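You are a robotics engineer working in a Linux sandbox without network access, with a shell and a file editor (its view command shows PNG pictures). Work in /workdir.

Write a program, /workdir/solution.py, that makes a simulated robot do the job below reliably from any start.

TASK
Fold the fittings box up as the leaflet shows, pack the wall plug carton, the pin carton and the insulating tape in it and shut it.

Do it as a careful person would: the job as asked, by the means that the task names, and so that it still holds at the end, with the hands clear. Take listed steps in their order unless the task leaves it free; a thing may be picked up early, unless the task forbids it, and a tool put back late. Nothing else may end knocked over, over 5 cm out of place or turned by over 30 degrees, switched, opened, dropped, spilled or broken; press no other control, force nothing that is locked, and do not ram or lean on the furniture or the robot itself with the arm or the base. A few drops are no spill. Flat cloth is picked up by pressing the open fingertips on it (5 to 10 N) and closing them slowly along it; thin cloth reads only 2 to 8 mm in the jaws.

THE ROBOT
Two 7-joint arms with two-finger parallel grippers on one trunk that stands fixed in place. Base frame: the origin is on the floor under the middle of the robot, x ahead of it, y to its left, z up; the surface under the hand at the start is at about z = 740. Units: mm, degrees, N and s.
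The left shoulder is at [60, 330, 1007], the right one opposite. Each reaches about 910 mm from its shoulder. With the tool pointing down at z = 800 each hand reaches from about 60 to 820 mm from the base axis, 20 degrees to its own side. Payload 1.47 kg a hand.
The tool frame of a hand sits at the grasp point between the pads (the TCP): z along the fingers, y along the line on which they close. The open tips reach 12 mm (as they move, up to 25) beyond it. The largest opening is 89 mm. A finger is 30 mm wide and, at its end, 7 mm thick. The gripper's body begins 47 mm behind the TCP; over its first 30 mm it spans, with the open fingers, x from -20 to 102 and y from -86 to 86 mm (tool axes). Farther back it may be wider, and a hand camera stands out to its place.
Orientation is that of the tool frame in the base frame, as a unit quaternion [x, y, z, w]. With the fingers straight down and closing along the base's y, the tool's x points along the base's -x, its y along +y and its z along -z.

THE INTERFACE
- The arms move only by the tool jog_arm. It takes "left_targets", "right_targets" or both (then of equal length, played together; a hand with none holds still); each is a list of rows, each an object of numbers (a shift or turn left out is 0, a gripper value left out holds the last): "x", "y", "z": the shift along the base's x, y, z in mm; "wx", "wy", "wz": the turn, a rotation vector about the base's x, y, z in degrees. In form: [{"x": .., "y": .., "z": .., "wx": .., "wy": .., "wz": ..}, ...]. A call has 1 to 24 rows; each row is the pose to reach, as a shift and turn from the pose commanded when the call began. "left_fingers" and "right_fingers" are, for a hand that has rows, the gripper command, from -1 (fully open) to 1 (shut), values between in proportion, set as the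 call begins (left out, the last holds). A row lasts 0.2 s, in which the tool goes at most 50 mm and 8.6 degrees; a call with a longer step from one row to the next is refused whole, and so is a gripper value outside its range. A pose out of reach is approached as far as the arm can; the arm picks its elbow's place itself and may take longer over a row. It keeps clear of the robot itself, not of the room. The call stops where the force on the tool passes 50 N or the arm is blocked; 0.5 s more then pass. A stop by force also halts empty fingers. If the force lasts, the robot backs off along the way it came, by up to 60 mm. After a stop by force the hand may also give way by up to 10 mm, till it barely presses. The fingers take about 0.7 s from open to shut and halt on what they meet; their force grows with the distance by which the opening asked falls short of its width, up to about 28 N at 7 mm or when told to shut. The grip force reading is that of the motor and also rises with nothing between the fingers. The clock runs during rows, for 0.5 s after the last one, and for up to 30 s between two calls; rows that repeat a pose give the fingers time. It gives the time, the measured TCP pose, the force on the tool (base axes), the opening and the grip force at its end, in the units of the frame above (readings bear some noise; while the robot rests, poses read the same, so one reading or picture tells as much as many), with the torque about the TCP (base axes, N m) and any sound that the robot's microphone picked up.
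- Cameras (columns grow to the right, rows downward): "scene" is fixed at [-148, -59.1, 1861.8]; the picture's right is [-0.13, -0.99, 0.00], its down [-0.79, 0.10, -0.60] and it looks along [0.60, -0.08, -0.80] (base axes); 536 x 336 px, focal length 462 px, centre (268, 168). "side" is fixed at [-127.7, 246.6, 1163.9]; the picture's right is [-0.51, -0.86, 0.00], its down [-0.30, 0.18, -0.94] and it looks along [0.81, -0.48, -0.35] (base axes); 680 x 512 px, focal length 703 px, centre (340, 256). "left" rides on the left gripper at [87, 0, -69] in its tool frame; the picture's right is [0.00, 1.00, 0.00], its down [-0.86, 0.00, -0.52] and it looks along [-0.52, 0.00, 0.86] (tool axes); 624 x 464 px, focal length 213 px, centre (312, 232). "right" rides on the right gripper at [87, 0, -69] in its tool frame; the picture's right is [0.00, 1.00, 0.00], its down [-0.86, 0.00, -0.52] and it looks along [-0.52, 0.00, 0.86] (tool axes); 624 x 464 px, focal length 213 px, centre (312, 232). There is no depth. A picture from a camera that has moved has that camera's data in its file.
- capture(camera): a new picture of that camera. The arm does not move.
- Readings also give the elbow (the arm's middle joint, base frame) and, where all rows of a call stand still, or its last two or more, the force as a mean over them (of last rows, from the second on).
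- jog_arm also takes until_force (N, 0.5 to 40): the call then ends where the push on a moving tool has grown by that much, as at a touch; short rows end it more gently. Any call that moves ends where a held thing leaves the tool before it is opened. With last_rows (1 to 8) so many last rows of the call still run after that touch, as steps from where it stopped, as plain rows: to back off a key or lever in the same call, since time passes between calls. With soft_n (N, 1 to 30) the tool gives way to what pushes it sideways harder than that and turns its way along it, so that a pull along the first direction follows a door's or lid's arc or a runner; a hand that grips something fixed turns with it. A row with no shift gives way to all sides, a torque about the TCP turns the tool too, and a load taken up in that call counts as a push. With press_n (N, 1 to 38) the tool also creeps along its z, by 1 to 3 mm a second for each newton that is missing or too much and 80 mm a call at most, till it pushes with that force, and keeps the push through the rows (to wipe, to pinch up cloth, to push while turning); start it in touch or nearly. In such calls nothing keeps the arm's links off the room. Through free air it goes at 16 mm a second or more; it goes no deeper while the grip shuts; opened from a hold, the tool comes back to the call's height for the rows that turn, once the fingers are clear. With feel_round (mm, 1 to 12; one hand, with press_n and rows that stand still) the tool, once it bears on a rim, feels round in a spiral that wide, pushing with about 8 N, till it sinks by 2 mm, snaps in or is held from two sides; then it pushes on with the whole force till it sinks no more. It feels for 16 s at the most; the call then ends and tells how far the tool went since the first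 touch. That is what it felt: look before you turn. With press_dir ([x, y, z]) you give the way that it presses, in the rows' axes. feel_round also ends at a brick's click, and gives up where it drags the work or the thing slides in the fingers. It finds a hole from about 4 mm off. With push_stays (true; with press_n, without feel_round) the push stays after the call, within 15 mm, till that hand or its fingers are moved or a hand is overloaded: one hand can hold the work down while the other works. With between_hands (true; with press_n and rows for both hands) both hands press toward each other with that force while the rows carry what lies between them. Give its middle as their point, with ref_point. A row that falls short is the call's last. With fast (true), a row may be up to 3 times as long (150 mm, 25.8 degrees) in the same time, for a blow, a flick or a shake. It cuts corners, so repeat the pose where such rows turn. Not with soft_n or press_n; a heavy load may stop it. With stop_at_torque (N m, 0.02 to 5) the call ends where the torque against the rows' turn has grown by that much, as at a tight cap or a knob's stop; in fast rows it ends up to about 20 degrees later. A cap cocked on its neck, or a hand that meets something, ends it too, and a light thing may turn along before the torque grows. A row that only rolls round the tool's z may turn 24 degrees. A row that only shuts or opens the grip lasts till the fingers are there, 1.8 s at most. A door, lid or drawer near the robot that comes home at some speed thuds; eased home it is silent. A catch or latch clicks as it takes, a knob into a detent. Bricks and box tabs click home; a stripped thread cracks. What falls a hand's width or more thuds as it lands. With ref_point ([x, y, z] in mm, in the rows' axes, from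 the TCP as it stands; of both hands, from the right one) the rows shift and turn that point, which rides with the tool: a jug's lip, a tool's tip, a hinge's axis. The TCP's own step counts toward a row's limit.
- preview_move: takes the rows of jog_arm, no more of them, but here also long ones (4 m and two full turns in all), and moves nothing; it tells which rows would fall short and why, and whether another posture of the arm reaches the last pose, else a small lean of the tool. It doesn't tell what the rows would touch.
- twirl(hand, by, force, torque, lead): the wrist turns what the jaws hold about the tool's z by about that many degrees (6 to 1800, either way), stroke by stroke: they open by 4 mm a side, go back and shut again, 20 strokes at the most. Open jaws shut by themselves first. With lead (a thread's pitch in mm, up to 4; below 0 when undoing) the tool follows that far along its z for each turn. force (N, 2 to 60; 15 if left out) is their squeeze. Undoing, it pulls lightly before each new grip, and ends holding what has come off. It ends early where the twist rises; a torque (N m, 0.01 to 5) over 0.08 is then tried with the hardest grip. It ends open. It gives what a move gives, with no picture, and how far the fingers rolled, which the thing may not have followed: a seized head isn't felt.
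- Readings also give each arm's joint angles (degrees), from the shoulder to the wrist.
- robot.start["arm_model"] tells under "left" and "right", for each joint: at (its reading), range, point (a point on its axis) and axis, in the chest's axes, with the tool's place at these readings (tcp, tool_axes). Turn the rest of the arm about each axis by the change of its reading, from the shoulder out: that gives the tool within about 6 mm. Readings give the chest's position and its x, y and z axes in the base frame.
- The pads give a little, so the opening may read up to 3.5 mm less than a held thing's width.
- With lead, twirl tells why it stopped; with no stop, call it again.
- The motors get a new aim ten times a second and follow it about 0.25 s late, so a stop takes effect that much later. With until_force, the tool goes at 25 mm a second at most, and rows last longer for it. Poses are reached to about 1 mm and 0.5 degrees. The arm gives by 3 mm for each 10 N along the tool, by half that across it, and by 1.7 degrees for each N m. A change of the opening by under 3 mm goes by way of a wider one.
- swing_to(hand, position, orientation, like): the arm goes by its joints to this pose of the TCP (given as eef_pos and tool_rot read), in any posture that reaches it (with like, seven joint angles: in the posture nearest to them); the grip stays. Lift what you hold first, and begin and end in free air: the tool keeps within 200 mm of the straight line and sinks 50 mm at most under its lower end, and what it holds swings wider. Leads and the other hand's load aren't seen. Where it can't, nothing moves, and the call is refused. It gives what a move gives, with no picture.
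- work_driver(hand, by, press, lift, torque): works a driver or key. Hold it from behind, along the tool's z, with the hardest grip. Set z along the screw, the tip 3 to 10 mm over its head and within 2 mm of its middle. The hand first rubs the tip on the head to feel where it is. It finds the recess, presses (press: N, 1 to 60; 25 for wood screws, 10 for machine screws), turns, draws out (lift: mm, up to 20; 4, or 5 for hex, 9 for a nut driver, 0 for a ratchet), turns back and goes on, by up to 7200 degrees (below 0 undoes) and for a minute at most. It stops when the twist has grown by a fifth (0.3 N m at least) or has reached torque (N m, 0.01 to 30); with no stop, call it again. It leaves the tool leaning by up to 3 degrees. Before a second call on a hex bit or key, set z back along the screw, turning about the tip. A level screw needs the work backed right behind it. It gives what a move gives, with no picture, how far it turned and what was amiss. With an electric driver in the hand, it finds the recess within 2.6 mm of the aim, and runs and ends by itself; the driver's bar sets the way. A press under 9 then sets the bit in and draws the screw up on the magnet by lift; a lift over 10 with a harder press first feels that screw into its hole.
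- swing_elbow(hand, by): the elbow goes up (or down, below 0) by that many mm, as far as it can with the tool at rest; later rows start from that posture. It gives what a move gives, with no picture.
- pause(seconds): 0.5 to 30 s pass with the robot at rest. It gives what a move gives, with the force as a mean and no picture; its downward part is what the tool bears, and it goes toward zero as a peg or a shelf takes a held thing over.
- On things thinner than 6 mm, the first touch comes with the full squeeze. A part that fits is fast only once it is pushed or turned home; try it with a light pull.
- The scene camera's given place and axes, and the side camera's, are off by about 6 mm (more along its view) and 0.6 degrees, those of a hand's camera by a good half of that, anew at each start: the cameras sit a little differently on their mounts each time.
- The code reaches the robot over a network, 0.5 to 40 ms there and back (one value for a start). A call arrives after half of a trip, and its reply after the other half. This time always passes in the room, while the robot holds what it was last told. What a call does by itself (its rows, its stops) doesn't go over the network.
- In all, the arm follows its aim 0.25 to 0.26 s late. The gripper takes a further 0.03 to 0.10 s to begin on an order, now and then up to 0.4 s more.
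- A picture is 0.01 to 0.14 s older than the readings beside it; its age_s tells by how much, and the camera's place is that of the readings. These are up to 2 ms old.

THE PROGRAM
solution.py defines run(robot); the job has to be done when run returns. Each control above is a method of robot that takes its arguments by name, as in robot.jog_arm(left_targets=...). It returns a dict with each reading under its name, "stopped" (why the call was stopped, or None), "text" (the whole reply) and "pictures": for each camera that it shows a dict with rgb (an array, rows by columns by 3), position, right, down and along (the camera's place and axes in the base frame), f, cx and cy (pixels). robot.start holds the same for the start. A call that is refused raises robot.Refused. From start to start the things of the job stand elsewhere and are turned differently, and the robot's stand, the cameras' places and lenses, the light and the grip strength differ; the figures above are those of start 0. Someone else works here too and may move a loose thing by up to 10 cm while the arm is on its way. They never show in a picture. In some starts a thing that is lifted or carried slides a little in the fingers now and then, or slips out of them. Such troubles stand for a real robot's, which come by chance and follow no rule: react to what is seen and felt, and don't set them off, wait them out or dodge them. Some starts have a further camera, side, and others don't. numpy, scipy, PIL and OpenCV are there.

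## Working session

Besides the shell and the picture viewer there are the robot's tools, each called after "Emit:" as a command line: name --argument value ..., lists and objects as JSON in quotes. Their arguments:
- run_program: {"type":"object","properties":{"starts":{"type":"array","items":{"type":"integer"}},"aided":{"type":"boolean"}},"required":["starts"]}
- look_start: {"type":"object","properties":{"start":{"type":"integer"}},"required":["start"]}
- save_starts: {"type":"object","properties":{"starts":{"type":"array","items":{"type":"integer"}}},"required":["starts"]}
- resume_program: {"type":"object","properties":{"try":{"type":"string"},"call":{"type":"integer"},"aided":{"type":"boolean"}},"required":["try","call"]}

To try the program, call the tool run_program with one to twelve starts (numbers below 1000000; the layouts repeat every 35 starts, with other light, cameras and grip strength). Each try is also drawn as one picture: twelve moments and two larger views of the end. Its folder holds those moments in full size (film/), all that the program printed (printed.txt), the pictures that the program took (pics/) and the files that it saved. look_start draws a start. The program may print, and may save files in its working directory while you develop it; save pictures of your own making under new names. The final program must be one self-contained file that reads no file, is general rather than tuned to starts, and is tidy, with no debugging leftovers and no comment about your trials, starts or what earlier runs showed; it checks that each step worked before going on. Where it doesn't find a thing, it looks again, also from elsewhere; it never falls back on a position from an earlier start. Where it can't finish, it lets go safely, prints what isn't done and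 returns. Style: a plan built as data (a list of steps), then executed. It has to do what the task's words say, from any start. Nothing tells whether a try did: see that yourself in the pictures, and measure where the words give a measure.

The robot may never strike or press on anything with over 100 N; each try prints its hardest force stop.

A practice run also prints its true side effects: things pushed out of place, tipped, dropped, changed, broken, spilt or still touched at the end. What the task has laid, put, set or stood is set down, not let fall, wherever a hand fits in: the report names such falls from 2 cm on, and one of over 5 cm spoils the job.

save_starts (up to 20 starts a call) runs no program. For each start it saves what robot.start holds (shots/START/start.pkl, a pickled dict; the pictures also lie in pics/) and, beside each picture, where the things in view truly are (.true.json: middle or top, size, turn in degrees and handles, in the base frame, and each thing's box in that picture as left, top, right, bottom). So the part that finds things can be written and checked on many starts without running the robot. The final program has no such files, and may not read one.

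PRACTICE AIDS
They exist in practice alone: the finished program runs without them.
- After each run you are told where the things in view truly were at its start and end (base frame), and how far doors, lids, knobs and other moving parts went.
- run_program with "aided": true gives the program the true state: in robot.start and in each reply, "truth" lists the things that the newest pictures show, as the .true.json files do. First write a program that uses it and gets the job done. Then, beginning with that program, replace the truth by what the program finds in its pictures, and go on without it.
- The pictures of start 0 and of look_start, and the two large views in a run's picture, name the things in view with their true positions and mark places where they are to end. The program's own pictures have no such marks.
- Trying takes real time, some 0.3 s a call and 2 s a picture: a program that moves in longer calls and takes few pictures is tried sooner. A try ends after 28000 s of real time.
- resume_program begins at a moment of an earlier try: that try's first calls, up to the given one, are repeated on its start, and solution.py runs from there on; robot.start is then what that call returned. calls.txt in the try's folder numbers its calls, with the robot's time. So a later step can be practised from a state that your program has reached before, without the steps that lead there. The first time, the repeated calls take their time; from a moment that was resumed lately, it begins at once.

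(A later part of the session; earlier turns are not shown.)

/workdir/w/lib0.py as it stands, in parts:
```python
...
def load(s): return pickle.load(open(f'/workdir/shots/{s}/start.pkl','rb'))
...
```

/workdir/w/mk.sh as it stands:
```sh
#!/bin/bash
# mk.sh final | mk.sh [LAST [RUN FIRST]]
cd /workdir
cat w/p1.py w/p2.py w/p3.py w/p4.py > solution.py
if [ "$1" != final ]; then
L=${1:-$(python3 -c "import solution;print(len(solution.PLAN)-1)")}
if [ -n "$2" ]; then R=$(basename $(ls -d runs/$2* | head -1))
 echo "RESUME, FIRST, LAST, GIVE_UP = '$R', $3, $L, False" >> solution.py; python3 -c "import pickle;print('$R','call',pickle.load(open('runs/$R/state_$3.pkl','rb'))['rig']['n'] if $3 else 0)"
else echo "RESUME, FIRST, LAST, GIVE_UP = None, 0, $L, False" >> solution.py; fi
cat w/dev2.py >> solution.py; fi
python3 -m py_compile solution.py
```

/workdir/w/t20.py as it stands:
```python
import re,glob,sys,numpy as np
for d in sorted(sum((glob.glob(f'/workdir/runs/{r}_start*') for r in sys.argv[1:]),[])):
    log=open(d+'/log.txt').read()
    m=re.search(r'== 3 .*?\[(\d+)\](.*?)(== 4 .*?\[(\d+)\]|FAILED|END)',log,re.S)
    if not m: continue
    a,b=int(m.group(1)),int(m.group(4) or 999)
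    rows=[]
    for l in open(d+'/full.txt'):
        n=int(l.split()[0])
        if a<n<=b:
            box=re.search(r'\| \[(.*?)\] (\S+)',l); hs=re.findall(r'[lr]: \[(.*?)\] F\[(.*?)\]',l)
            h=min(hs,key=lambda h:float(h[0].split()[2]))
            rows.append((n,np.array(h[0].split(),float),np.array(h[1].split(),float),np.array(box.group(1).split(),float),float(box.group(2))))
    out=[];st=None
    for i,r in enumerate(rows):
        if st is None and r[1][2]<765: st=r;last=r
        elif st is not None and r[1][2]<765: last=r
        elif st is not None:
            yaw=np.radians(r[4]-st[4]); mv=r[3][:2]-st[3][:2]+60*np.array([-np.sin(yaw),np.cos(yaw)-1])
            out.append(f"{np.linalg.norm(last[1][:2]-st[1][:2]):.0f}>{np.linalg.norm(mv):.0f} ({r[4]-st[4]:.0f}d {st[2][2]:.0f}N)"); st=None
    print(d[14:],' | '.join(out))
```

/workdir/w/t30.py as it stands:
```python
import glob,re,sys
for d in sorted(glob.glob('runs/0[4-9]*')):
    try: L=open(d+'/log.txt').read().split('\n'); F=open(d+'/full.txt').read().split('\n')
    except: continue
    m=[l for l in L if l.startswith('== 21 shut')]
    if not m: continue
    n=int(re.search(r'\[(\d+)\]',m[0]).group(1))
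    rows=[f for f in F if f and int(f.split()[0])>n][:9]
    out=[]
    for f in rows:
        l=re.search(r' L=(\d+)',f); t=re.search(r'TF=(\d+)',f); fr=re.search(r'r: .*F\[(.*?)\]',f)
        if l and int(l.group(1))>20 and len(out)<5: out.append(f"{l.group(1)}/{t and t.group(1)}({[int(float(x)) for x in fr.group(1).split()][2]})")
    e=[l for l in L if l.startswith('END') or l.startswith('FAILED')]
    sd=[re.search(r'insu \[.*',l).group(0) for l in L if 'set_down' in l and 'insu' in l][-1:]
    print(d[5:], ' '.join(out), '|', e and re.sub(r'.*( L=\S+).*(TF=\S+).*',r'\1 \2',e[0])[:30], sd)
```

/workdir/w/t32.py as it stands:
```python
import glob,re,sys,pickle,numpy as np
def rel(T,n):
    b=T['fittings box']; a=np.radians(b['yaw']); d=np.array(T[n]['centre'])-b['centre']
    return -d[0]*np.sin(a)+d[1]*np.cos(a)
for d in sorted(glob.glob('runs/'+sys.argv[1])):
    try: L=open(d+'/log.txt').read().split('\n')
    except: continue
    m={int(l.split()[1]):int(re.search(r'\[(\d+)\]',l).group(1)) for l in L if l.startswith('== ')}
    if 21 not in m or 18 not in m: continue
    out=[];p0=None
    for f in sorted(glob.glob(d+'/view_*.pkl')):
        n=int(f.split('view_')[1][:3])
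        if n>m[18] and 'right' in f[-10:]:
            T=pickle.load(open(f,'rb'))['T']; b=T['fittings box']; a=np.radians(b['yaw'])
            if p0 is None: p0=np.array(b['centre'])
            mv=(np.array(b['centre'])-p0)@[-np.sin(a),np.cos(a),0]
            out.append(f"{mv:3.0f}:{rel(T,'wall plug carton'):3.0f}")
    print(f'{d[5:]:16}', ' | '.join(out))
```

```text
truly, at the start (base frame, mm): fittings box middle [543.0, -106.0, 741.0], turned -61.0 degrees; wall plug carton middle [583.0, 235.0, 749.0], turned -76.0 degrees; fittings box inside top [546.0, -104.0, 742.0], turned -61.0 degrees; pin carton middle [783.0, -182.0, 748.0], turned -174.0 degrees; insulating tape middle [460.0, 141.0, 748.0], turned 148.0 degrees; fittings box left inner wall middle [463.0, 37.0, 741.0], turned to -0.0 degrees (shut 90.0, open 0.0); fittings box left wall top middle [476.0, 13.0, 741.0], turned to -0.0 degrees (shut 90.0, open 0.0); fittings box left outer wall middle [490.0, -12.0, 741.0], turned to -0.0 degrees (shut 90.0, open 0.0); fittings box left back ear middle [558.0, 17.0, 741.0], turned to 0.0 degrees (shut 90.0, open 0.0); fittings box left front ear middle [431.0, -55.0, 741.0], turned to -0.0 degrees (shut 90.0, open 0.0); fittings box front wall middle [478.0, -142.0, 741.0], turned to 0.0 degrees (shut 90.0, open 0.0); fittings box left lid wing middle [628.0, 47.0, 741.0], turned to 0.0 degrees (shut 90.0, open 0.0); fittings box right front ear middle [528.0, -228.0, 741.0], turned to -0.0 degrees (shut 90.0, open 0.0); fittings box right outer wall middle [595.0, -199.0, 741.0], turned to -0.0 degrees (shut 90.0, open 0.0); fittings box right wall top middle [609.0, -224.0, 741.0], turned to -0.0 degrees (shut 90.0, open 0.0); fittings box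 back wall middle [608.0, -69.0, 741.0], turned to -0.0 degrees (shut 90.0, open 0.0)
truly, at the end (base frame, mm): fittings box middle [473.0, -58.0, 741.0], turned -74.0 degrees; wall plug carton middle [470.0, -27.0, 751.0], turned -164.0 degrees; fittings box inside top [477.0, -57.0, 742.0], turned -74.0 degrees; pin carton middle [488.0, -86.0, 750.0], turned -165.0 degrees; insulating tape middle [480.0, -35.0, 768.0], turned 150.0 degrees; fittings box right wall top middle [495.0, -134.0, 793.0], turned to 94.8 degrees (shut 90.0, open 0.0); fittings box right front ear middle [467.0, -142.0, 766.0], turned to 89.4 degrees (shut 90.0, open 0.0); fittings box right outer wall middle [496.0, -136.0, 767.0], turned to 89.5 degrees (shut 90.0, open 0.0); fittings box right inner wall middle [494.0, -131.0, 767.0], turned to 84.4 degrees (shut 90.0, open 0.0); fittings box right lid wing middle [492.0, -126.0, 772.0], turned to 97.8 degrees (shut 90.0, open 0.0); fittings box right back ear middle [521.0, -126.0, 765.0], turned to 89.4 degrees (shut 90.0, open 0.0); fittings box front wall middle [425.0, -72.0, 767.0], turned to 86.7 degrees (shut 90.0, open 0.0); fittings box tuck flap middle [428.0, -71.0, 766.0], turned to 88.5 degrees (shut 90.0, open 0.0); fittings box lid middle [473.0, -58.0, 791.0], turned to 91.0 degrees (shut 90.0, open 0.0)
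truly, parts that move: fittings box left inner wall turns from 90 (shut) to 0 (open) degrees: -0 at the start, -0 to 105.2 on the way, 85 at the end; fittings box left wall top turns from 90 (shut) to 0 (open) degrees: -0 at the start, -0 to 102.9 on the way, 94.2 at the end; fittings box left outer wall turns from 90 (shut) to 0 (open) degrees: -0 at the start, -0.1 to 90.6 on the way, 89.5 at the end; fittings box left back ear turns from 90 (shut) to 0 (open) degrees: 0 at the start, 0 to 161.7 on the way, 89.4 at the end; fittings box left front ear turns from 90 (shut) to 0 (open) degrees: -0 at the start, -0 to 164.5 on the way, 89.4 at the end; fittings box front wall turns from 90 (shut) to 0 (open) degrees: 0 at the start, -0.7 to 89.7 on the way, 86.7 at the end; fittings box left lid wing turns from 90 (shut) to 0 (open) degrees: 0 at the start, -0.7 to 163.4 on the way, 94.6 at the end; fittings box right front ear turns from 90 (shut) to 0 (open) degrees: -0 at the start, -0 to 164.1 on the way, 89.4 at the end
END BW=92? FW=87 LLG=95? L=91 RLG=98 TF=88 | [0 1 1] 0 tilt 0

start 2059: the program ran to its end; ended at 580 s after 326 calls; force stops 0; side effects: none; picture: runs/077_start2059/film.png
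truly, at the start (base frame, mm): fittings box middle [494.0, -88.0, 741.0], turned -71.0 degrees; wall plug carton middle [442.0, 77.0, 751.0], turned -105.0 degrees; fittings box inside top [497.0, -86.0, 742.0], turned -71.0 degrees; pin carton middle [875.0, -199.0, 748.0], turned 18.0 degrees; insulating tape middle [553.0, 135.0, 748.0], turned -97.0 degrees; fittings box right front ear middle [457.0, -205.0, 741.0], turned to -0.0 degrees (shut 90.0, open 0.0); fittings box front wall middle [423.0, -112.0, 741.0], turned to 0.0 degrees (shut 90.0, open 0.0); fittings box left inner wall middle [440.0, 66.0, 741.0], turned to -0.0 degrees (shut 90.0, open 0.0); fittings box right outer wall middle [528.0, -189.0, 741.0], turned to -0.0 degrees (shut 90.0, open 0.0); fittings box right wall top middle [538.0, -216.0, 741.0], turned to -0.0 degrees (shut 90.0, open 0.0); fittings box left wall top middle [449.0, 40.0, 741.0], turned to -0.0 degrees (shut 90.0, open 0.0); fittings box right inner wall middle [547.0, -242.0, 741.0], turned to -0.0 degrees (shut 90.0, open 0.0); fittings box left outer wall middle [459.0, 13.0, 741.0], turned to -0.0 degrees (shut 90.0, open 0.0); fittings box left back ear middle [530.0, 30.0, 741.0], turned to 0.0 degrees (shut 90.0, open 0.0); fittings box right back ear middle [595.0, -158.0, 741.0], turned to 0.0 degrees (shut 90.0, open 0.0); fittings box left front ear middle [392.0, -18.0, 741.0], turned to -0.0 degrees (shut 90.0, open 0.0)
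truly, at the end (base frame, mm): fittings box middle [478.0, -63.0, 741.0], turned -68.0 degrees; wall plug carton middle [471.0, -33.0, 751.0], turned -158.0 degrees; fittings box inside top [482.0, -61.0, 742.0], turned -68.0 degrees; pin carton middle [495.0, -90.0, 750.0], turned 22.0 degrees; insulating tape middle [478.0, -40.0, 768.0], turned -77.0 degrees; fittings box right wall top middle [507.0, -136.0, 793.0], turned to 94.1 degrees (shut 90.0, open 0.0); fittings box right front ear middle [480.0, -147.0, 767.0], turned to 89.4 degrees (shut 90.0, open 0.0); fittings box right outer wall middle [508.0, -138.0, 767.0], turned to 89.5 degrees (shut 90.0, open 0.0); fittings box right lid wing middle [504.0, -128.0, 772.0], turned to 96.5 degrees (shut 90.0, open 0.0); fittings box right inner wall middle [506.0, -133.0, 767.0], turned to 85.1 degrees (shut 90.0, open 0.0); fittings box right back ear middle [532.0, -126.0, 765.0], turned to 89.4 degrees (shut 90.0, open 0.0); fittings box front wall middle [431.0, -81.0, 767.0], turned to 85.7 degrees (shut 90.0, open 0.0); fittings box tuck flap middle [435.0, -80.0, 766.0], turned to 88.4 degrees (shut 90.0, open 0.0); fittings box lid middle [478.0, -63.0, 791.0], turned to 91.0 degrees (shut 90.0, open 0.0)
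truly, parts that move: fittings box right front ear turns from 90 (shut) to 0 (open) degrees: -0 at the start, -0 to 157.9 on the way, 89.4 at the end; fittings box front wall turns from 90 (shut) to 0 (open) degrees: 0 at the start, -0.6 to 89.9 on the way, 85.7 at the end; fittings box left inner wall turns from 90 (shut) to 0 (open) degrees: -0 at the start, -0 to 105.8 on the way, 85.5 at the end; fittings box right outer wall turns from 90 (shut) to 0 (open) degrees: -0 at the start, -1.7 to 90.6 on the way, 89.5 at the end; fittings box right wall top turns from 90 (shut) to 0 (open) degrees: -0 at the start, -0 to 103.2 on the way, 94.1 at the end; fittings box left wall top turns from 90 (shut) to 0 (open) degrees: -0 at the start, -0 to 101.4 on the way, 93.7 at the end; fittings box right inner wall turns from 90 (shut) to 0 (open) degrees: -0 at the start, -0 to 105.8 on the way, 85.1 at the end; fittings box left outer wall turns from 90 (shut) to 0 (open) degrees: -0 at the start, -0.1 to 91.2 on the way, 89.5 at the end
END BW=92? FW=86 LLG=95? L=91 RLG=96 TF=88 | [ 0 -2  1] 0 tilt 0

start 2061: the program ran to its end; ended at 645 s after 373 calls; force stops 0; side effects: none; picture: runs/077_start2061/film.png
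truly, at the start (base frame, mm): fittings box middle [603.0, -82.0, 741.0], turned -10.0 degrees; wall plug carton middle [604.0, 256.0, 749.0], turned -70.0 degrees; fittings box inside top [604.0, -78.0, 742.0], turned -10.0 degrees; pin carton middle [816.0, -307.0, 748.0], turned 113.0 degrees; insulating tape middle [515.0, 186.0, 748.0], turned -5.0 degrees; fittings box left front ear middle [493.0, -137.0, 741.0], turned to -0.0 degrees (shut 90.0, open 0.0); fittings box front wall middle [590.0, -155.0, 741.0], turned to 0.0 degrees (shut 90.0, open 0.0); fittings box left lid wing middle [538.0, 80.0, 741.0], turned to 0.0 degrees (shut 90.0, open 0.0); fittings box left outer wall middle [497.0, -64.0, 741.0], turned to -0.0 degrees (shut 90.0, open 0.0); fittings box left wall top middle [470.0, -59.0, 741.0], turned to -0.0 degrees (shut 90.0, open 0.0); fittings box left inner wall middle [442.0, -55.0, 741.0], turned to -0.0 degrees (shut 90.0, open 0.0); fittings box left back ear middle [518.0, 6.0, 741.0], turned to 0.0 degrees (shut 90.0, open 0.0); fittings box right front ear middle [688.0, -171.0, 741.0], turned to -0.0 degrees (shut 90.0, open 0.0); fittings box tuck flap middle [640.0, 133.0, 741.0], turned to -0.0 degrees (shut 90.0, open 0.0); fittings box lid middle [628.0, 63.0, 741.0], turned to -0.0 degrees (shut 90.0, open 0.0); fittings box back wall middle [616.0, -9.0, 741.0], turned to -0.0 degrees (shut 90.0, open 0.0)
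truly, at the end (base frame, mm): fittings box middle [493.0, -18.0, 741.0], turned -73.0 degrees; wall plug carton middle [487.0, 8.0, 751.0], turned -163.0 degrees; fittings box inside top [497.0, -17.0, 742.0], turned -73.0 degrees; pin carton middle [507.0, -47.0, 750.0], turned -163.0 degrees; insulating tape middle [495.0, 4.0, 768.0], turned -44.0 degrees; fittings box right wall top middle [517.0, -93.0, 793.0], turned to 94.5 degrees (shut 90.0, open 0.0); fittings box right front ear middle [489.0, -102.0, 766.0], turned to 89.4 degrees (shut 90.0, open 0.0); fittings box right outer wall middle [517.0, -95.0, 767.0], turned to 89.5 degrees (shut 90.0, open 0.0); fittings box left wall top middle [470.0, 57.0, 793.0], turned to 94.7 degrees (shut 90.0, open 0.0); fittings box right inner wall middle [516.0, -90.0, 767.0], turned to 84.6 degrees (shut 90.0, open 0.0); fittings box right lid wing middle [514.0, -86.0, 772.0], turned to 95.6 degrees (shut 90.0, open 0.0); fittings box left outer wall middle [469.0, 59.0, 767.0], turned to 89.5 degrees (shut 90.0, open 0.0); fittings box right back ear middle [543.0, -85.0, 765.0], turned to 89.4 degrees (shut 90.0, open 0.0); fittings box left back ear middle [496.0, 65.0, 765.0], turned to 89.4 degrees (shut 90.0, open 0.0); fittings box left inner wall middle [471.0, 54.0, 767.0], turned to 84.5 degrees (shut 90.0, open 0.0)
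truly, parts that move: fittings box left front ear turns from 90 (shut) to 0 (open) degrees: -0 at the start, -0 to 165.5 on the way, 89.4 at the end; fittings box front wall turns from 90 (shut) to 0 (open) degrees: 0 at the start, -0.6 to 90 on the way, 87.3 at the end; fittings box left lid wing turns from 90 (shut) to 0 (open) degrees: 0 at the start, -0.9 to 165 on the way, 95.2 at the end; fittings box left outer wall turns from 90 (shut) to 0 (open) degrees: -0 at the start, -0 to 90.5 on the way, 89.5 at the end; fittings box left wall top turns from 90 (shut) to 0 (open) degrees: -0 at the start, -0 to 103.6 on the way, 94.7 at the end; fittings box left inner wall turns from 90 (shut) to 0 (open) degrees: -0 at the start, -0 to 108.2 on the way, 84.5 at the end; fittings box left back ear turns from 90 (shut) to 0 (open) degrees: 0 at the start, 0 to 160.3 on the way, 89.4 at the end; fittings box right front ear turns from 90 (shut) to 0 (open) degrees: -0 at the start, -0 to 163.2 on the way, 89.4 at the end
END BW=92? FW=87? LLG=95? L=91? RLG=96 TF=88? | [ 0 -1  1] -0 tilt 0

start 2062: the program ran to its end; ended at 620 s after 338 calls; force stops 0; side effects: none; picture: runs/077_start2062/film.png
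truly, at the start (base frame, mm): fittings box middle [569.0, -141.0, 741.0], turned -33.0 degrees; wall plug carton middle [540.0, 140.0, 749.0], turned 54.0 degrees; fittings box inside top [571.0, -138.0, 742.0], turned -33.0 degrees; pin carton middle [868.0, -277.0, 748.0], turned 163.0 degrees; insulating tape middle [473.0, 81.0, 748.0], turned 66.0 degrees; fittings box left front ear middle [446.0, -149.0, 741.0], turned to -0.0 degrees (shut 90.0, open 0.0); fittings box front wall middle [529.0, -204.0, 741.0], turned to 0.0 degrees (shut 90.0, open 0.0); fittings box left outer wall middle [479.0, -83.0, 741.0], turned to -0.0 degrees (shut 90.0, open 0.0); fittings box left lid wing middle [572.0, 34.0, 741.0], turned to 0.0 degrees (shut 90.0, open 0.0); fittings box left wall top middle [455.0, -68.0, 741.0], turned to -0.0 degrees (shut 90.0, open 0.0); fittings box right front ear middle [613.0, -256.0, 741.0], turned to -0.0 degrees (shut 90.0, open 0.0); fittings box left back ear middle [525.0, -26.0, 741.0], turned to 0.0 degrees (shut 90.0, open 0.0); fittings box left inner wall middle [432.0, -53.0, 741.0], turned to -0.0 degrees (shut 90.0, open 0.0); fittings box right outer wall middle [659.0, -199.0, 741.0], turned to -0.0 degrees (shut 90.0, open 0.0); fittings box back wall middle [609.0, -79.0, 741.0], turned to -0.0 degrees (shut 90.0, open 0.0); fittings box right wall top middle [682.0, -215.0, 741.0], turned to -0.0 degrees (shut 90.0, open 0.0)
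truly, at the end (base frame, mm): fittings box middle [473.0, -76.0, 741.0], turned -71.0 degrees; wall plug carton middle [465.0, -49.0, 751.0], turned 20.0 degrees; fittings box inside top [476.0, -74.0, 742.0], turned -71.0 degrees; pin carton middle [490.0, -106.0, 750.0], turned -160.0 degrees; insulating tape middle [476.0, -52.0, 768.0], turned 66.0 degrees; fittings box right wall top middle [499.0, -150.0, 793.0], turned to 94.1 degrees (shut 90.0, open 0.0); fittings box right outer wall middle [500.0, -152.0, 767.0], turned to 89.5 degrees (shut 90.0, open 0.0); fittings box right lid wing middle [495.0, -142.0, 772.0], turned to 96.7 degrees (shut 90.0, open 0.0); fittings box right inner wall middle [498.0, -147.0, 767.0], turned to 85.1 degrees (shut 90.0, open 0.0); fittings box right back ear middle [524.0, -141.0, 765.0], turned to 89.4 degrees (shut 90.0, open 0.0); fittings box front wall middle [426.0, -92.0, 767.0], turned to 87.6 degrees (shut 90.0, open 0.0); fittings box tuck flap middle [428.0, -91.0, 766.0], turned to 88.5 degrees (shut 90.0, open 0.0); fittings box lid middle [472.0, -76.0, 791.0], turned to 91.0 degrees (shut 90.0, open 0.0)
truly, parts that move: fittings box left front ear turns from 90 (shut) to 0 (open) degrees: -0 at the start, -0 to 165.4 on the way, 89.4 at the end; fittings box front wall turns from 90 (shut) to 0 (open) degrees: 0 at the start, -0.5 to 90 on the way, 87.6 at the end; fittings box left outer wall turns from 90 (shut) to 0 (open) degrees: -0 at the start, -0.5 to 90.7 on the way, 89.5 at the end; fittings box left lid wing turns from 90 (shut) to 0 (open) degrees: 0 at the start, -1.2 to 163.7 on the way, 94.4 at the end; fittings box left wall top turns from 90 (shut) to 0 (open) degrees: -0 at the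 start, -0 to 101.8 on the way, 93.1 at the end; fittings box right front ear turns from 90 (shut) to 0 (open) degrees: -0 at the start, -0 to 161.9 on the way, 89.4 at the end; fittings box left back ear turns from 90 (shut) to 0 (open) degrees: 0 at the start, 0 to 162.6 on the way, 89.4 at the end; fittings box left inner wall turns from 90 (shut) to 0 (open) degrees: -0 at the start, -0 to 107.4 on the way, 86.1 at the end
END BW=92? FW=88 LLG=94? L=91 RLG=97 TF=88 | [0 1 1] -0 tilt 0
```

```bash
cd /workdir; cp w/p4.py w/p4_077.py; python3 w/an.py 077; python3 w/t32.py '077*'; python3 w/t30.py | grep ^077 | cut -c1-75; python3 w/t20.py 077
```

```text
077_start2048: <15> look_for [181] wall plug carton True wall [0.5 0.8] 0 z9 t0 | <15> take [181] left tilt 10 0 [ 78. 344.] False 0.0 wall [0.5 0.8] 0 z9 t0 | 2018
077_start2049: 1994
077_start2052: 2109
077_start2053: <13> REFUSED swing_to it found no way there; nothing moved | <13> [157] sleft-tool 25.1 6.5 | <16> take [206] right tilt 42 15 [522. 316.] True 37.6 pin [-1.9 2.2] -10 z9 t0 | <16> set_down [211] [465. 165.] True pin [-2.9 -1.5] -11 z8 t0 | 2169
077_start2055: 2056
077_start2057: <16> shift [198] pin seen 0 true -4 dz -0 tilt 0 | 2047
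077_start2058: <16> shift [234] pin seen 4 true -2 dz -0 tilt 0 | 1995
077_start2059: <16> set_down [223] [505. 145.] True pin [5.2 1.1] 1 z8 t0 | 2106
077_start2061: <13> [157] sleft-tool 20.7 6.5 | <15> shift [202] wall seen 3 true -0 dz -5 tilt 2 | <16> look_for [225] pin carton True pin [2.2 0.5] -0 z8 t0 | <16> take [225] right tilt 42 -90 [631. 126.] False 0.0 pin [2.2 0.5] -0 z8 t0 | <16> [234] sleft-tool 60.2 0.0 | <16> look_for [241] pin carton True pin [1.7 0.4] 0 z8 t0 | <16> [265] sleft-tool 60.2 0.0 | <16> look_for [272] pin carton True pin [-0.5 0.8] 1 z8 t0 | <16> shift [280] pin seen 4 true 2 dz -0 tilt 0 | 2183
077_start2062: <16> look_for [222] pin carton True pin [ 0.1 -0.9] -1 z8 t0 | <16> take [222] right tilt 42 0 [638. 233.] False 0.0 pin [ 0.1 -0.9] -1 z8 t0 | <16> set_down [235] [645. 45.] True pin [-0.8 4. ] -6 z8 t0 | 2101
077_start2076: <11> [143] sleft-tool 1.9 20.1 | <16> shift [220] pin seen 0 true -4 dz 0 tilt 0 | 2056
077_start2081: <16> look_for [228] pin carton True pin [-0.9 -1. ] -1 z8 t0 | <16> take [228] right tilt 10 0 [505. 165.] False 0.4 pin [-0.9 -1. ] -1 z8 t0 | 2181
077_start2048      0:  4 |   1:  4 |   1:  4 |  -0:  3 |   3:  3
077_start2049      0:  3 |   0:  2 |   0:  2 |  -1:  2 |   3:  3
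077_start2052      0:  6 |  -0:  5 |  -0:  5 |  -1:  6 |  -1:  6
077_start2053      0:  4 |   2:  4 |   2:  4 |   1:  4 |   5:  2
077_start2055      0:  3 |  -2:  3 |  -2:  3 |  -1:  3 |   1:  3
077_start2057      0:  3 |   1:  4 |   1:  4 |   3:  3 |   6:  2
077_start2058      0:  4 |  -2:  5 |  -2:  5 |  -3:  6 |  -1:  6
077_start2059      0:  5 |  -0:  6 |  -0:  6 |  -0:  6 |   4:  5
077_start2061      0:  1 |   2:  2 |   2:  2 |   3:  2 |   4:  2
077_start2062      0:  0 |  -3:  3 |  -3:  3 |  -3:  1 |  -0:  1
077_start2076      0:  1 |   1:  1 |   1:  1 |   4:  1 |   6:  1
077_start2081      0:  5 |   0:  5 |   0:  5 |  -1:  5 |  -4:  4
077_start2048 61/118(2) 66/116(3) 91/88(4) 91/88(4) 91/88(0) |  L=91 TF=88 
077_start2049 61/116(2) 66/114(2) 91/88(1) 91/88(1) 91/88(0) |  L=91 TF=88 
077_start2052 61/119(2) 67/117(2) 91/88(3) 91/88(3) 91/88(0) |  L=91 TF=88 
077_start2053 61/116(3) 67/114(4) 91/88(2) 91/88(3) 91/88(0) |  L=91 TF=88 
077_start2055 60/120(3) 66/117(2) 91/88(3) 91/88(3) 91/88(0) |  L=91 TF=88 
077_start2057 62/115(4) 68/114(3) 91/88(4) 91/88(3) 91/88(0) |  L=91 TF=88 
077_start2058 62/117(2) 68/115(3) 91/88(3) 91/88(3) 91/88(0) |  L=91 TF=88 
077_start2059 62/116(1) 66/113(2) 91/88(4) 91/88(2) 91/88(0) |  L=91 TF=88 
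077_start2061 61/115(2) 66/115(2) 91/88(3) 91/88(3) 91/88(-2) |  L=91? TF=8
077_start2062 60/118(3) 67/115(2) 91/88(4) 91/88(4) 91/88(0) |  L=91 TF=88 
077_start2076 62/114(3) 68/112(3) 91/88(3) 91/88(3) 91/88(0) |  L=91 TF=88 
077_start2081 60/120(1) 66/118(2) 91/88(3) 91/88(3) 91/88(-1) |  L=91 TF=88
077_start2048 111>100 (2d 6N)
077_start2049 97>67 (-11d 8N) | 28>18 (-6d 10N)
077_start2052 112>74 (-13d 7N) | 33>27 (-13d 8N)
077_start2053 184>133 (-15d 9N) | 43>32 (-3d 1N)
077_start2055 113>72 (13d 7N) | 39>29 (7d 8N)
077_start2057 97>74 (3d -1N)
077_start2058 124>82 (9d 7N) | 36>37 (5d 7N)
077_start2059 104>65 (9d 9N) | 42>28 (8d 8N)
077_start2061 152>102 (-16d 7N) | 41>34 (-18d 7N)
077_start2062 118>71 (-7d 6N) | 47>30 (-4d 9N)
077_start2076 97>76 (-3d 7N) | 18>13 (-3d 10N)
077_start2081 106>69 (4d 10N) | 29>21 (4d 7N)
```

```bash
cd /workdir; sed -n '/== 16/,/== 17/p' runs/077_start2061/log.txt | cut -c1-170; awk '($1>=228 && $1<=236) || ($1>=258 && $1<=267)' runs/077_start2061/full.txt | sed 's/ BW.*r:/ r:/' | cut -c1-110; python3 - <<'E'
import pickle,glob,numpy as np
for f in sorted(glob.glob('runs/077_start2061/view_2[1-8]*.pkl')):
    v=pickle.load(open(f,'rb')); t=v['T']['pin carton']; print(f[-13:-4], t['centre'], t['yaw'], t['tilt'], end=' | ')
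E
```

```text
== 16 pack the pin carton [211] t=350 real=588 BW=88 FW=88 | [0 2 1] -0 tilt 0
   look_for [225] pin carton True pin  [2.2 0.5] -0 z8 t0
   take [225] right tilt 42 -90 [631. 126.] False 0.0 pin  [2.2 0.5] -0 z8 t0
   shift [233] pin  seen 0 true -3 dz 0 tilt 0
   take [233] right tilt 66 -90 [646. 224.] True 60.1 pin  [2.1 1.8] -0 z9 t0
   [234] stopped: stopped in row 8 (right hand): the held thing left the tool; the commanded pose is now the 60.2 0.0
   look_for [241] pin carton True pin  [1.7 0.4] 0 z8 t0
   shift [249] pin  seen 0 true -2 dz 0 tilt 0
   take [249] right tilt 55 -90 [629. 195.] True 59.9 pin  [1.8 1.4] 0 z9 t0
   set_down [254] [525.  85.] True pin  [0.7 1.6] -0 z8 t0
   shift [264] pin  seen 2 true 1 dz 0 tilt 0
   take [264] right tilt 10 0 [525.  85.] True 35.9 pin  [ 1.4 -0.4] 0 z9 t0
   [265] stopped: stopped in row 7 (right hand): the held thing left the tool; the commanded pose is now the 60.2 0.0
   look_for [272] pin carton True pin  [-0.5  0.8] 1 z8 t0
   shift [280] pin  seen 4 true 2 dz -0 tilt 0
   take [280] right tilt 10 0 [523.  84.] True 36.0 pin  [ 1.6 -0.8] -0 z8 t0
   see [283] found 0.99 moved [-0.2  2.3] -0.1 fw 86 bw 86 lid 0 : BW=88 FW=88 | [ 1 -1  1] -0 tilt 0
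   shift [283] pin  seen 0 true 2 dz 0 tilt 0
   set_down [288] [227.  87.] True pin  [1.9 0.6] 0 z10 t0
   see [291] found 0.92 moved [-1.5 -0. ] -0.2 fw 88 bw 87 lid 0 : BW=88 FW=88 | [1 0 1] -0 tilt 0
== 17 pack the insulating tape [292] t=492 real=740 BW=88 FW=88 | [1 0 1] -0 tilt 0
228 pause 393 r: [ 818. -272.  837.] F[ 0. -0. -0.] w83.9 [  22   49  -23   87  144   29 -135]
230 jog_arm 394 r: [ 871. -257.  797.] F[-0. -0. -1.] w83.9 [  19   65  -22   66  141   24 -128]
231 jog_arm 396 r: [ 871. -256.  764.] F[-0. -0.  1.] w83.9 [  19   70  -23   63  145   25 -130]
232 jog_arm 398 r: [ 871. -256.  764.] F[-0. -0. -0.] w60.1 [  19   70  -23   63  145   25 -130]
234 jog_arm 400 r: [ 799. -276.  798.] F[ 0. -2. -0.] w0.0 [  13   53  -23   88  120   52 -131]
235 pause 401 r: [ 800. -275.  798.] F[-0.  0.  0.] w0.0 [  13   54  -23   88  120   52 -131]
236 jog_arm 402 r: [ 800. -275.  798.] F[ 0. -0. -0.] w7.9 [  13   54  -23   88  120   52 -131]
258 jog_arm 445 r: [ 699. -253.  880.] F[-1.  0.  0.] w60.0 [ -32   47   57   87  -50   62 -125]
259 pause 446 r: [ 698. -254.  880.] F[-0.  0. -0.] w60.0 [ -32   47   57   88  -50   62 -125]
261 jog_arm 447 r: [ 710. -260.  806.] F[ 0.  0. -1.] w60.0 [ -30   54   52   86  -55   57 -122]
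262 jog_arm 449 r: [ 710. -260.  770.] F[ 0. -0.  0.] w60.0 [ -28   57   49   86  -58   54 -121]
263 jog_arm 450 r: [ 710. -260.  770.] F[-0. -0.  0.] w35.9 [ -28   57   49   86  -58   54 -121]
265 jog_arm 452 r: [ 696. -222.  804.] F[ 0. -1. -1.] w0.0 [ -28   53   52   89  -56   56 -120]
266 pause 454 r: [ 696. -220.  804.] F[-0.  0. -0.] w0.0 [ -28   53   53   89  -56   56 -120]
267 jog_arm 454 r: [ 696. -220.  804.] F[-0. -0.  0.] w8.0 [ -28   53   53   89  -56   56 -120]
_210_left [816.0, -307.0, 748.0] 113.0 0 | 216_right [816.0, -307.0, 748.0] 113.0 0 | 224_right [894.0, -249.0, 748.0] 107.0 0 | 229_right [894.0, -249.0, 748.0] 107.0 0 | 233_right [895.0, -250.0, 749.0] 107.0 0 | 240_right [863.0, -257.0, 748.0] 109.0 0 | 245_right [863.0, -257.0, 748.0] 109.0 0 | 249_right [863.0, -258.0, 749.0] 109.0 0 | 260_right [712.0, -262.0, 748.0] 160.0 0 | 264_right [713.0, -262.0, 749.0] 159.0 0 | 271_right [711.0, -261.0, 748.0] 165.0 0 | 276_right [711.0, -261.0, 748.0] 165.0 0 | 280_right [711.0, -261.0, 748.0] 165.0 0 | 283_right [523.0, -166.0, 794.0] -164.0 0 | 
```

```bash
cd /workdir; w/mk.sh final; cp solution.py w/final_078.py; md5sum solution.py; python3 -m pyflakes solution.py 2>&1 | head; awk 'length>150' solution.py | wc -l
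```

```text
168bcca439838c26f338896629fca5b4  solution.py
python3.13: No module named pyflakes
3
```

Emit:
run_program --starts '[2102,2103,2113,2120,2121,2104,2109,2116,2130,2107,2124,2134]'

```text
start 2102: the program ran to its end; ended at 571 s after 325 calls; force stops 0; side effects: none; picture: runs/078_start2102/film.png
truly, at the start (base frame, mm): fittings box middle [584.0, 12.0, 741.0], turned -91.0 degrees; wall plug carton middle [789.0, 210.0, 749.0], turned 81.0 degrees; fittings box inside top [588.0, 12.0, 742.0], turned -91.0 degrees; pin carton middle [793.0, -242.0, 748.0], turned -41.0 degrees; insulating tape middle [672.0, 275.0, 748.0], turned 79.0 degrees; fittings box right front ear middle [510.0, -86.0, 741.0], turned to -0.0 degrees (shut 90.0, open 0.0); fittings box right inner wall middle [582.0, -151.0, 741.0], turned to -0.0 degrees (shut 90.0, open 0.0); fittings box left front ear middle [513.0, 112.0, 741.0], turned to -0.0 degrees (shut 90.0, open 0.0); fittings box right wall top middle [582.0, -123.0, 741.0], turned to -0.0 degrees (shut 90.0, open 0.0); fittings box right outer wall middle [582.0, -95.0, 741.0], turned to -0.0 degrees (shut 90.0, open 0.0); fittings box left inner wall middle [586.0, 175.0, 741.0], turned to -0.0 degrees (shut 90.0, open 0.0); fittings box left wall top middle [586.0, 147.0, 741.0], turned to -0.0 degrees (shut 90.0, open 0.0); fittings box front wall middle [510.0, 13.0, 741.0], turned to 0.0 degrees (shut 90.0, open 0.0); fittings box left outer wall middle [585.0, 119.0, 741.0], turned to -0.0 degrees (shut 90.0, open 0.0); fittings box right back ear middle [655.0, -88.0, 741.0], turned to 0.0 degrees (shut 90.0, open 0.0); wide washer middle [560.0, -403.0, 759.0], turned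 0.0 degrees
truly, at the end (base frame, mm): fittings box middle [548.0, 0.0, 741.0], turned -87.0 degrees; wall plug carton middle [545.0, 30.0, 751.0], turned 4.0 degrees; fittings box inside top [552.0, 0.0, 742.0], turned -87.0 degrees; pin carton middle [550.0, -31.0, 750.0], turned 3.0 degrees; insulating tape middle [549.0, 22.0, 768.0], turned 73.0 degrees; wide washer middle [560.0, -403.0, 759.0], turned 0.0 degrees; wide washer middle [560.0, -458.0, 759.0], turned 0.0 degrees; wide washer middle [560.0, -513.0, 759.0], turned 0.0 degrees; washer holder middle [560.0, -485.0, 751.0], turned -90.0 degrees; wide washer middle [560.0, -568.0, 759.0], turned 0.0 degrees; dome nut middle [560.0, -650.0, 748.0], turned 0.0 degrees; shelf bracket middle [699.0, -395.0, 780.0], turned -86.0 degrees; fittings box left wall top middle [543.0, 79.0, 793.0], turned to 91.7 degrees (shut 90.0, open 0.0); dome nut middle [560.0, -697.0, 748.0], turned 25.0 degrees; fittings box right wall top middle [552.0, -79.0, 793.0], turned to 93.0 degrees (shut 90.0, open 0.0); fittings box left front ear middle [514.0, 77.0, 766.0], turned to 89.4 degrees (shut 90.0, open 0.0)
truly, parts that move: fittings box right front ear turns from 90 (shut) to 0 (open) degrees: -0 at the start, -0 to 165.1 on the way, 89.4 at the end; fittings box right inner wall turns from 90 (shut) to 0 (open) degrees: -0 at the start, -0 to 109 on the way, 86.2 at the end; fittings box left front ear turns from 90 (shut) to 0 (open) degrees: -0 at the start, -0 to 164.2 on the way, 89.4 at the end; fittings box right wall top turns from 90 (shut) to 0 (open) degrees: -0 at the start, -0.1 to 102.7 on the way, 93 at the end; fittings box right outer wall turns from 90 (shut) to 0 (open) degrees: -0 at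 the start, -1.2 to 90.7 on the way, 89.5 at the end; fittings box left inner wall turns from 90 (shut) to 0 (open) degrees: -0 at the start, -0 to 106.3 on the way, 87.5 at the end; fittings box left wall top turns from 90 (shut) to 0 (open) degrees: -0 at the start, -0 to 103.2 on the way, 91.7 at the end; fittings box front wall turns from 90 (shut) to 0 (open) degrees: 0 at the start, -0.5 to 89.9 on the way, 87.2 at the end
The box is folded, packed and shut.

start 2103: the program ran to its end; ended at 454 s after 264 calls; force stops 0; side effects: fit plugs on the floor; fit pins on the floor; fit tape on the floor; picture: runs/078_start2103/film.png
truly, at the start (base frame, mm): fittings box middle [617.0, 18.0, 741.0], turned -77.0 degrees; wall plug carton middle [774.0, 318.0, 749.0], turned -96.0 degrees; fittings box inside top [621.0, 19.0, 742.0], turned -77.0 degrees; pin carton middle [713.0, -204.0, 748.0], turned -21.0 degrees; insulating tape middle [625.0, 261.0, 748.0], turned -72.0 degrees; fittings box left inner wall middle [581.0, 177.0, 741.0], turned to -0.0 degrees (shut 90.0, open 0.0); fittings box right front ear middle [568.0, -95.0, 741.0], turned to -0.0 degrees (shut 90.0, open 0.0); fittings box left wall top middle [587.0, 150.0, 741.0], turned to -0.0 degrees (shut 90.0, open 0.0); fittings box front wall middle [545.0, 2.0, 741.0], turned to 0.0 degrees (shut 90.0, open 0.0); fittings box left outer wall middle [593.0, 122.0, 741.0], turned to -0.0 degrees (shut 90.0, open 0.0); wide washer middle [560.0, -303.0, 759.0], turned 0.0 degrees; fittings box right outer wall middle [641.0, -86.0, 741.0], turned to -0.0 degrees (shut 90.0, open 0.0); fittings box right wall top middle [647.0, -114.0, 741.0], turned to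 -0.0 degrees (shut 90.0, open 0.0); fittings box left back ear middle [666.0, 131.0, 741.0], turned to 0.0 degrees (shut 90.0, open 0.0); fittings box right inner wall middle [653.0, -141.0, 741.0], turned to -0.0 degrees (shut 90.0, open 0.0); fittings box left front ear middle [524.0, 99.0, 741.0], turned to -0.0 degrees (shut 90.0, open 0.0)
truly, at the end (base frame, mm): fittings box middle [155.0, -65.0, 95.0], turned -94.0 degrees; wall plug carton middle [257.0, 213.0, 9.0], turned 29.0 degrees; fittings box inside top [156.0, -65.0, 91.0], turned -94.0 degrees; pin carton middle [346.0, 30.0, 8.0], turned -25.0 degrees; insulating tape middle [394.0, -39.0, 8.0], turned -115.0 degrees; wide washer middle [560.0, -303.0, 759.0], turned 0.0 degrees; wide washer middle [560.0, -358.0, 759.0], turned 0.0 degrees; shelf bracket middle [699.0, -295.0, 780.0], turned -86.0 degrees; washer holder middle [560.0, -385.0, 751.0], turned -90.0 degrees; wide washer middle [560.0, -413.0, 759.0], turned 0.0 degrees; wide washer middle [560.0, -468.0, 759.0], turned 0.0 degrees; bedside shelf middle [685.0, -490.0, 756.0], turned -90.0 degrees; box leaflet middle [967.0, 90.0, 873.0], turned -90.0 degrees; dome nut middle [560.0, -550.0, 748.0], turned 0.0 degrees; combination spanner middle [810.0, -490.0, 758.0], turned -90.0 degrees; tool rest middle [810.0, -490.0, 748.0], turned -90.0 degrees
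truly, parts that move: fittings box left inner wall turns from 90 (shut) to 0 (open) degrees: -0 at the start, -0 to 107.1 on the way, 86.9 at the end; fittings box right front ear turns from 90 (shut) to 0 (open) degrees: -0 at the start, -0 to 159.3 on the way, 89.4 at the end; fittings box left wall top turns from 90 (shut) to 0 (open) degrees: -0 at the start, -0 to 103.4 on the way, 92.3 at the end; fittings box front wall turns from 90 (shut) to 0 (open) degrees: 0 at the start, -1.1 to 89.7 on the way, 87.4 at the end; fittings box left outer wall turns from 90 (shut) to 0 (open) degrees: -0 at the start, -0 to 90.6 on the way, 89.5 at the end; fittings box right outer wall turns from 90 (shut) to 0 (open) degrees: -0 at the start, -2.4 to 90.7 on the way, 89.5 at the end; fittings box right wall top turns from 90 (shut) to 0 (open) degrees: -0 at the start, -0 to 102.2 on the way, 93.3 at the end; fittings box left back ear turns from 90 (shut) to 0 (open) degrees: 0 at the start, 0 to 160.6 on the way, 89.4 at the end
Could not fold the right wing in: the left hand missed the card.
Not done: fold the right wing in; fold the left wing in; fold the tuck; shut the lid; take the hands away

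start 2113: the program ran to its end; ended at 617 s after 359 calls; force stops 0; side effects: fit box flap is still touched; picture: runs/078_start2113/film.png
truly, at the start (base frame, mm): fittings box middle [556.0, 262.0, 741.0], turned 5.0 degrees; wall plug carton middle [333.0, 290.0, 750.0], turned 35.0 degrees; fittings box inside top [556.0, 266.0, 742.0], turned 5.0 degrees; pin carton middle [873.0, 481.0, 748.0], turned -61.0 degrees; insulating tape middle [311.0, 379.0, 748.0], turned 33.0 degrees; fittings box left front ear middle [464.0, 181.0, 741.0], turned to -0.0 degrees (shut 90.0, open 0.0); fittings box front wall middle [563.0, 188.0, 741.0], turned to -0.0 degrees (shut 90.0, open 0.0); fittings box left outer wall middle [450.0, 253.0, 741.0], turned to -0.0 degrees (shut 90.0, open 0.0); fittings box left wall top middle [421.0, 250.0, 741.0], turned to -0.0 degrees (shut 90.0, open 0.0); fittings box left inner wall middle [394.0, 248.0, 741.0], turned to -0.0 degrees (shut 90.0, open 0.0); fittings box right front ear middle [661.0, 198.0, 741.0], turned to -0.0 degrees (shut 90.0, open 0.0); box leaflet middle [608.0, 608.0, 873.0], turned -1.0 degrees; fittings box left back ear middle [451.0, 326.0, 741.0], turned to 0.0 degrees (shut 90.0, open 0.0); fittings box left lid wing middle [452.0, 402.0, 741.0], turned to 0.0 degrees (shut 90.0, open 0.0); fittings box right outer wall middle [663.0, 271.0, 741.0], turned to -0.0 degrees (shut 90.0, open 0.0); fittings box back wall middle [550.0, 336.0, 741.0], turned to -0.0 degrees (shut 90.0, open 0.0)
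truly, at the end (base frame, mm): fittings box middle [385.0, 205.0, 741.0], turned -113.0 degrees; wall plug carton middle [402.0, 230.0, 751.0], turned 156.0 degrees; fittings box inside top [389.0, 204.0, 742.0], turned -113.0 degrees; pin carton middle [379.0, 177.0, 750.0], turned -24.0 degrees; insulating tape middle [404.0, 222.0, 768.0], turned 51.0 degrees; fittings box tuck flap middle [419.0, 191.0, 904.0], turned to 44.9 degrees (shut 90.0, open 0.0); fittings box lid middle [433.0, 185.0, 840.0], turned to 3.2 degrees (shut 90.0, open 0.0); fittings box right lid wing middle [388.0, 127.0, 842.0], turned to 95.9 degrees (shut 90.0, open 0.0); fittings box left lid wing middle [443.0, 257.0, 842.0], turned to 96.2 degrees (shut 90.0, open 0.0); fittings box right wall top middle [354.0, 133.0, 793.0], turned to 89.3 degrees (shut 90.0, open 0.0); fittings box back wall middle [431.0, 185.0, 767.0], turned to 86.4 degrees (shut 90.0, open 0.0); fittings box left wall top middle [416.0, 278.0, 793.0], turned to 94.3 degrees (shut 90.0, open 0.0); fittings box right back ear middle [381.0, 121.0, 767.0], turned to 89.4 degrees (shut 90.0, open 0.0); fittings box right inner wall middle [355.0, 135.0, 768.0], turned to 89.9 degrees (shut 90.0, open 0.0); fittings box front wall middle [339.0, 225.0, 767.0], turned to 85.3 degrees (shut 90.0, open 0.0); fittings box right outer wall middle [353.0, 131.0, 767.0], turned to 89.4 degrees (shut 90.0, open 0.0)
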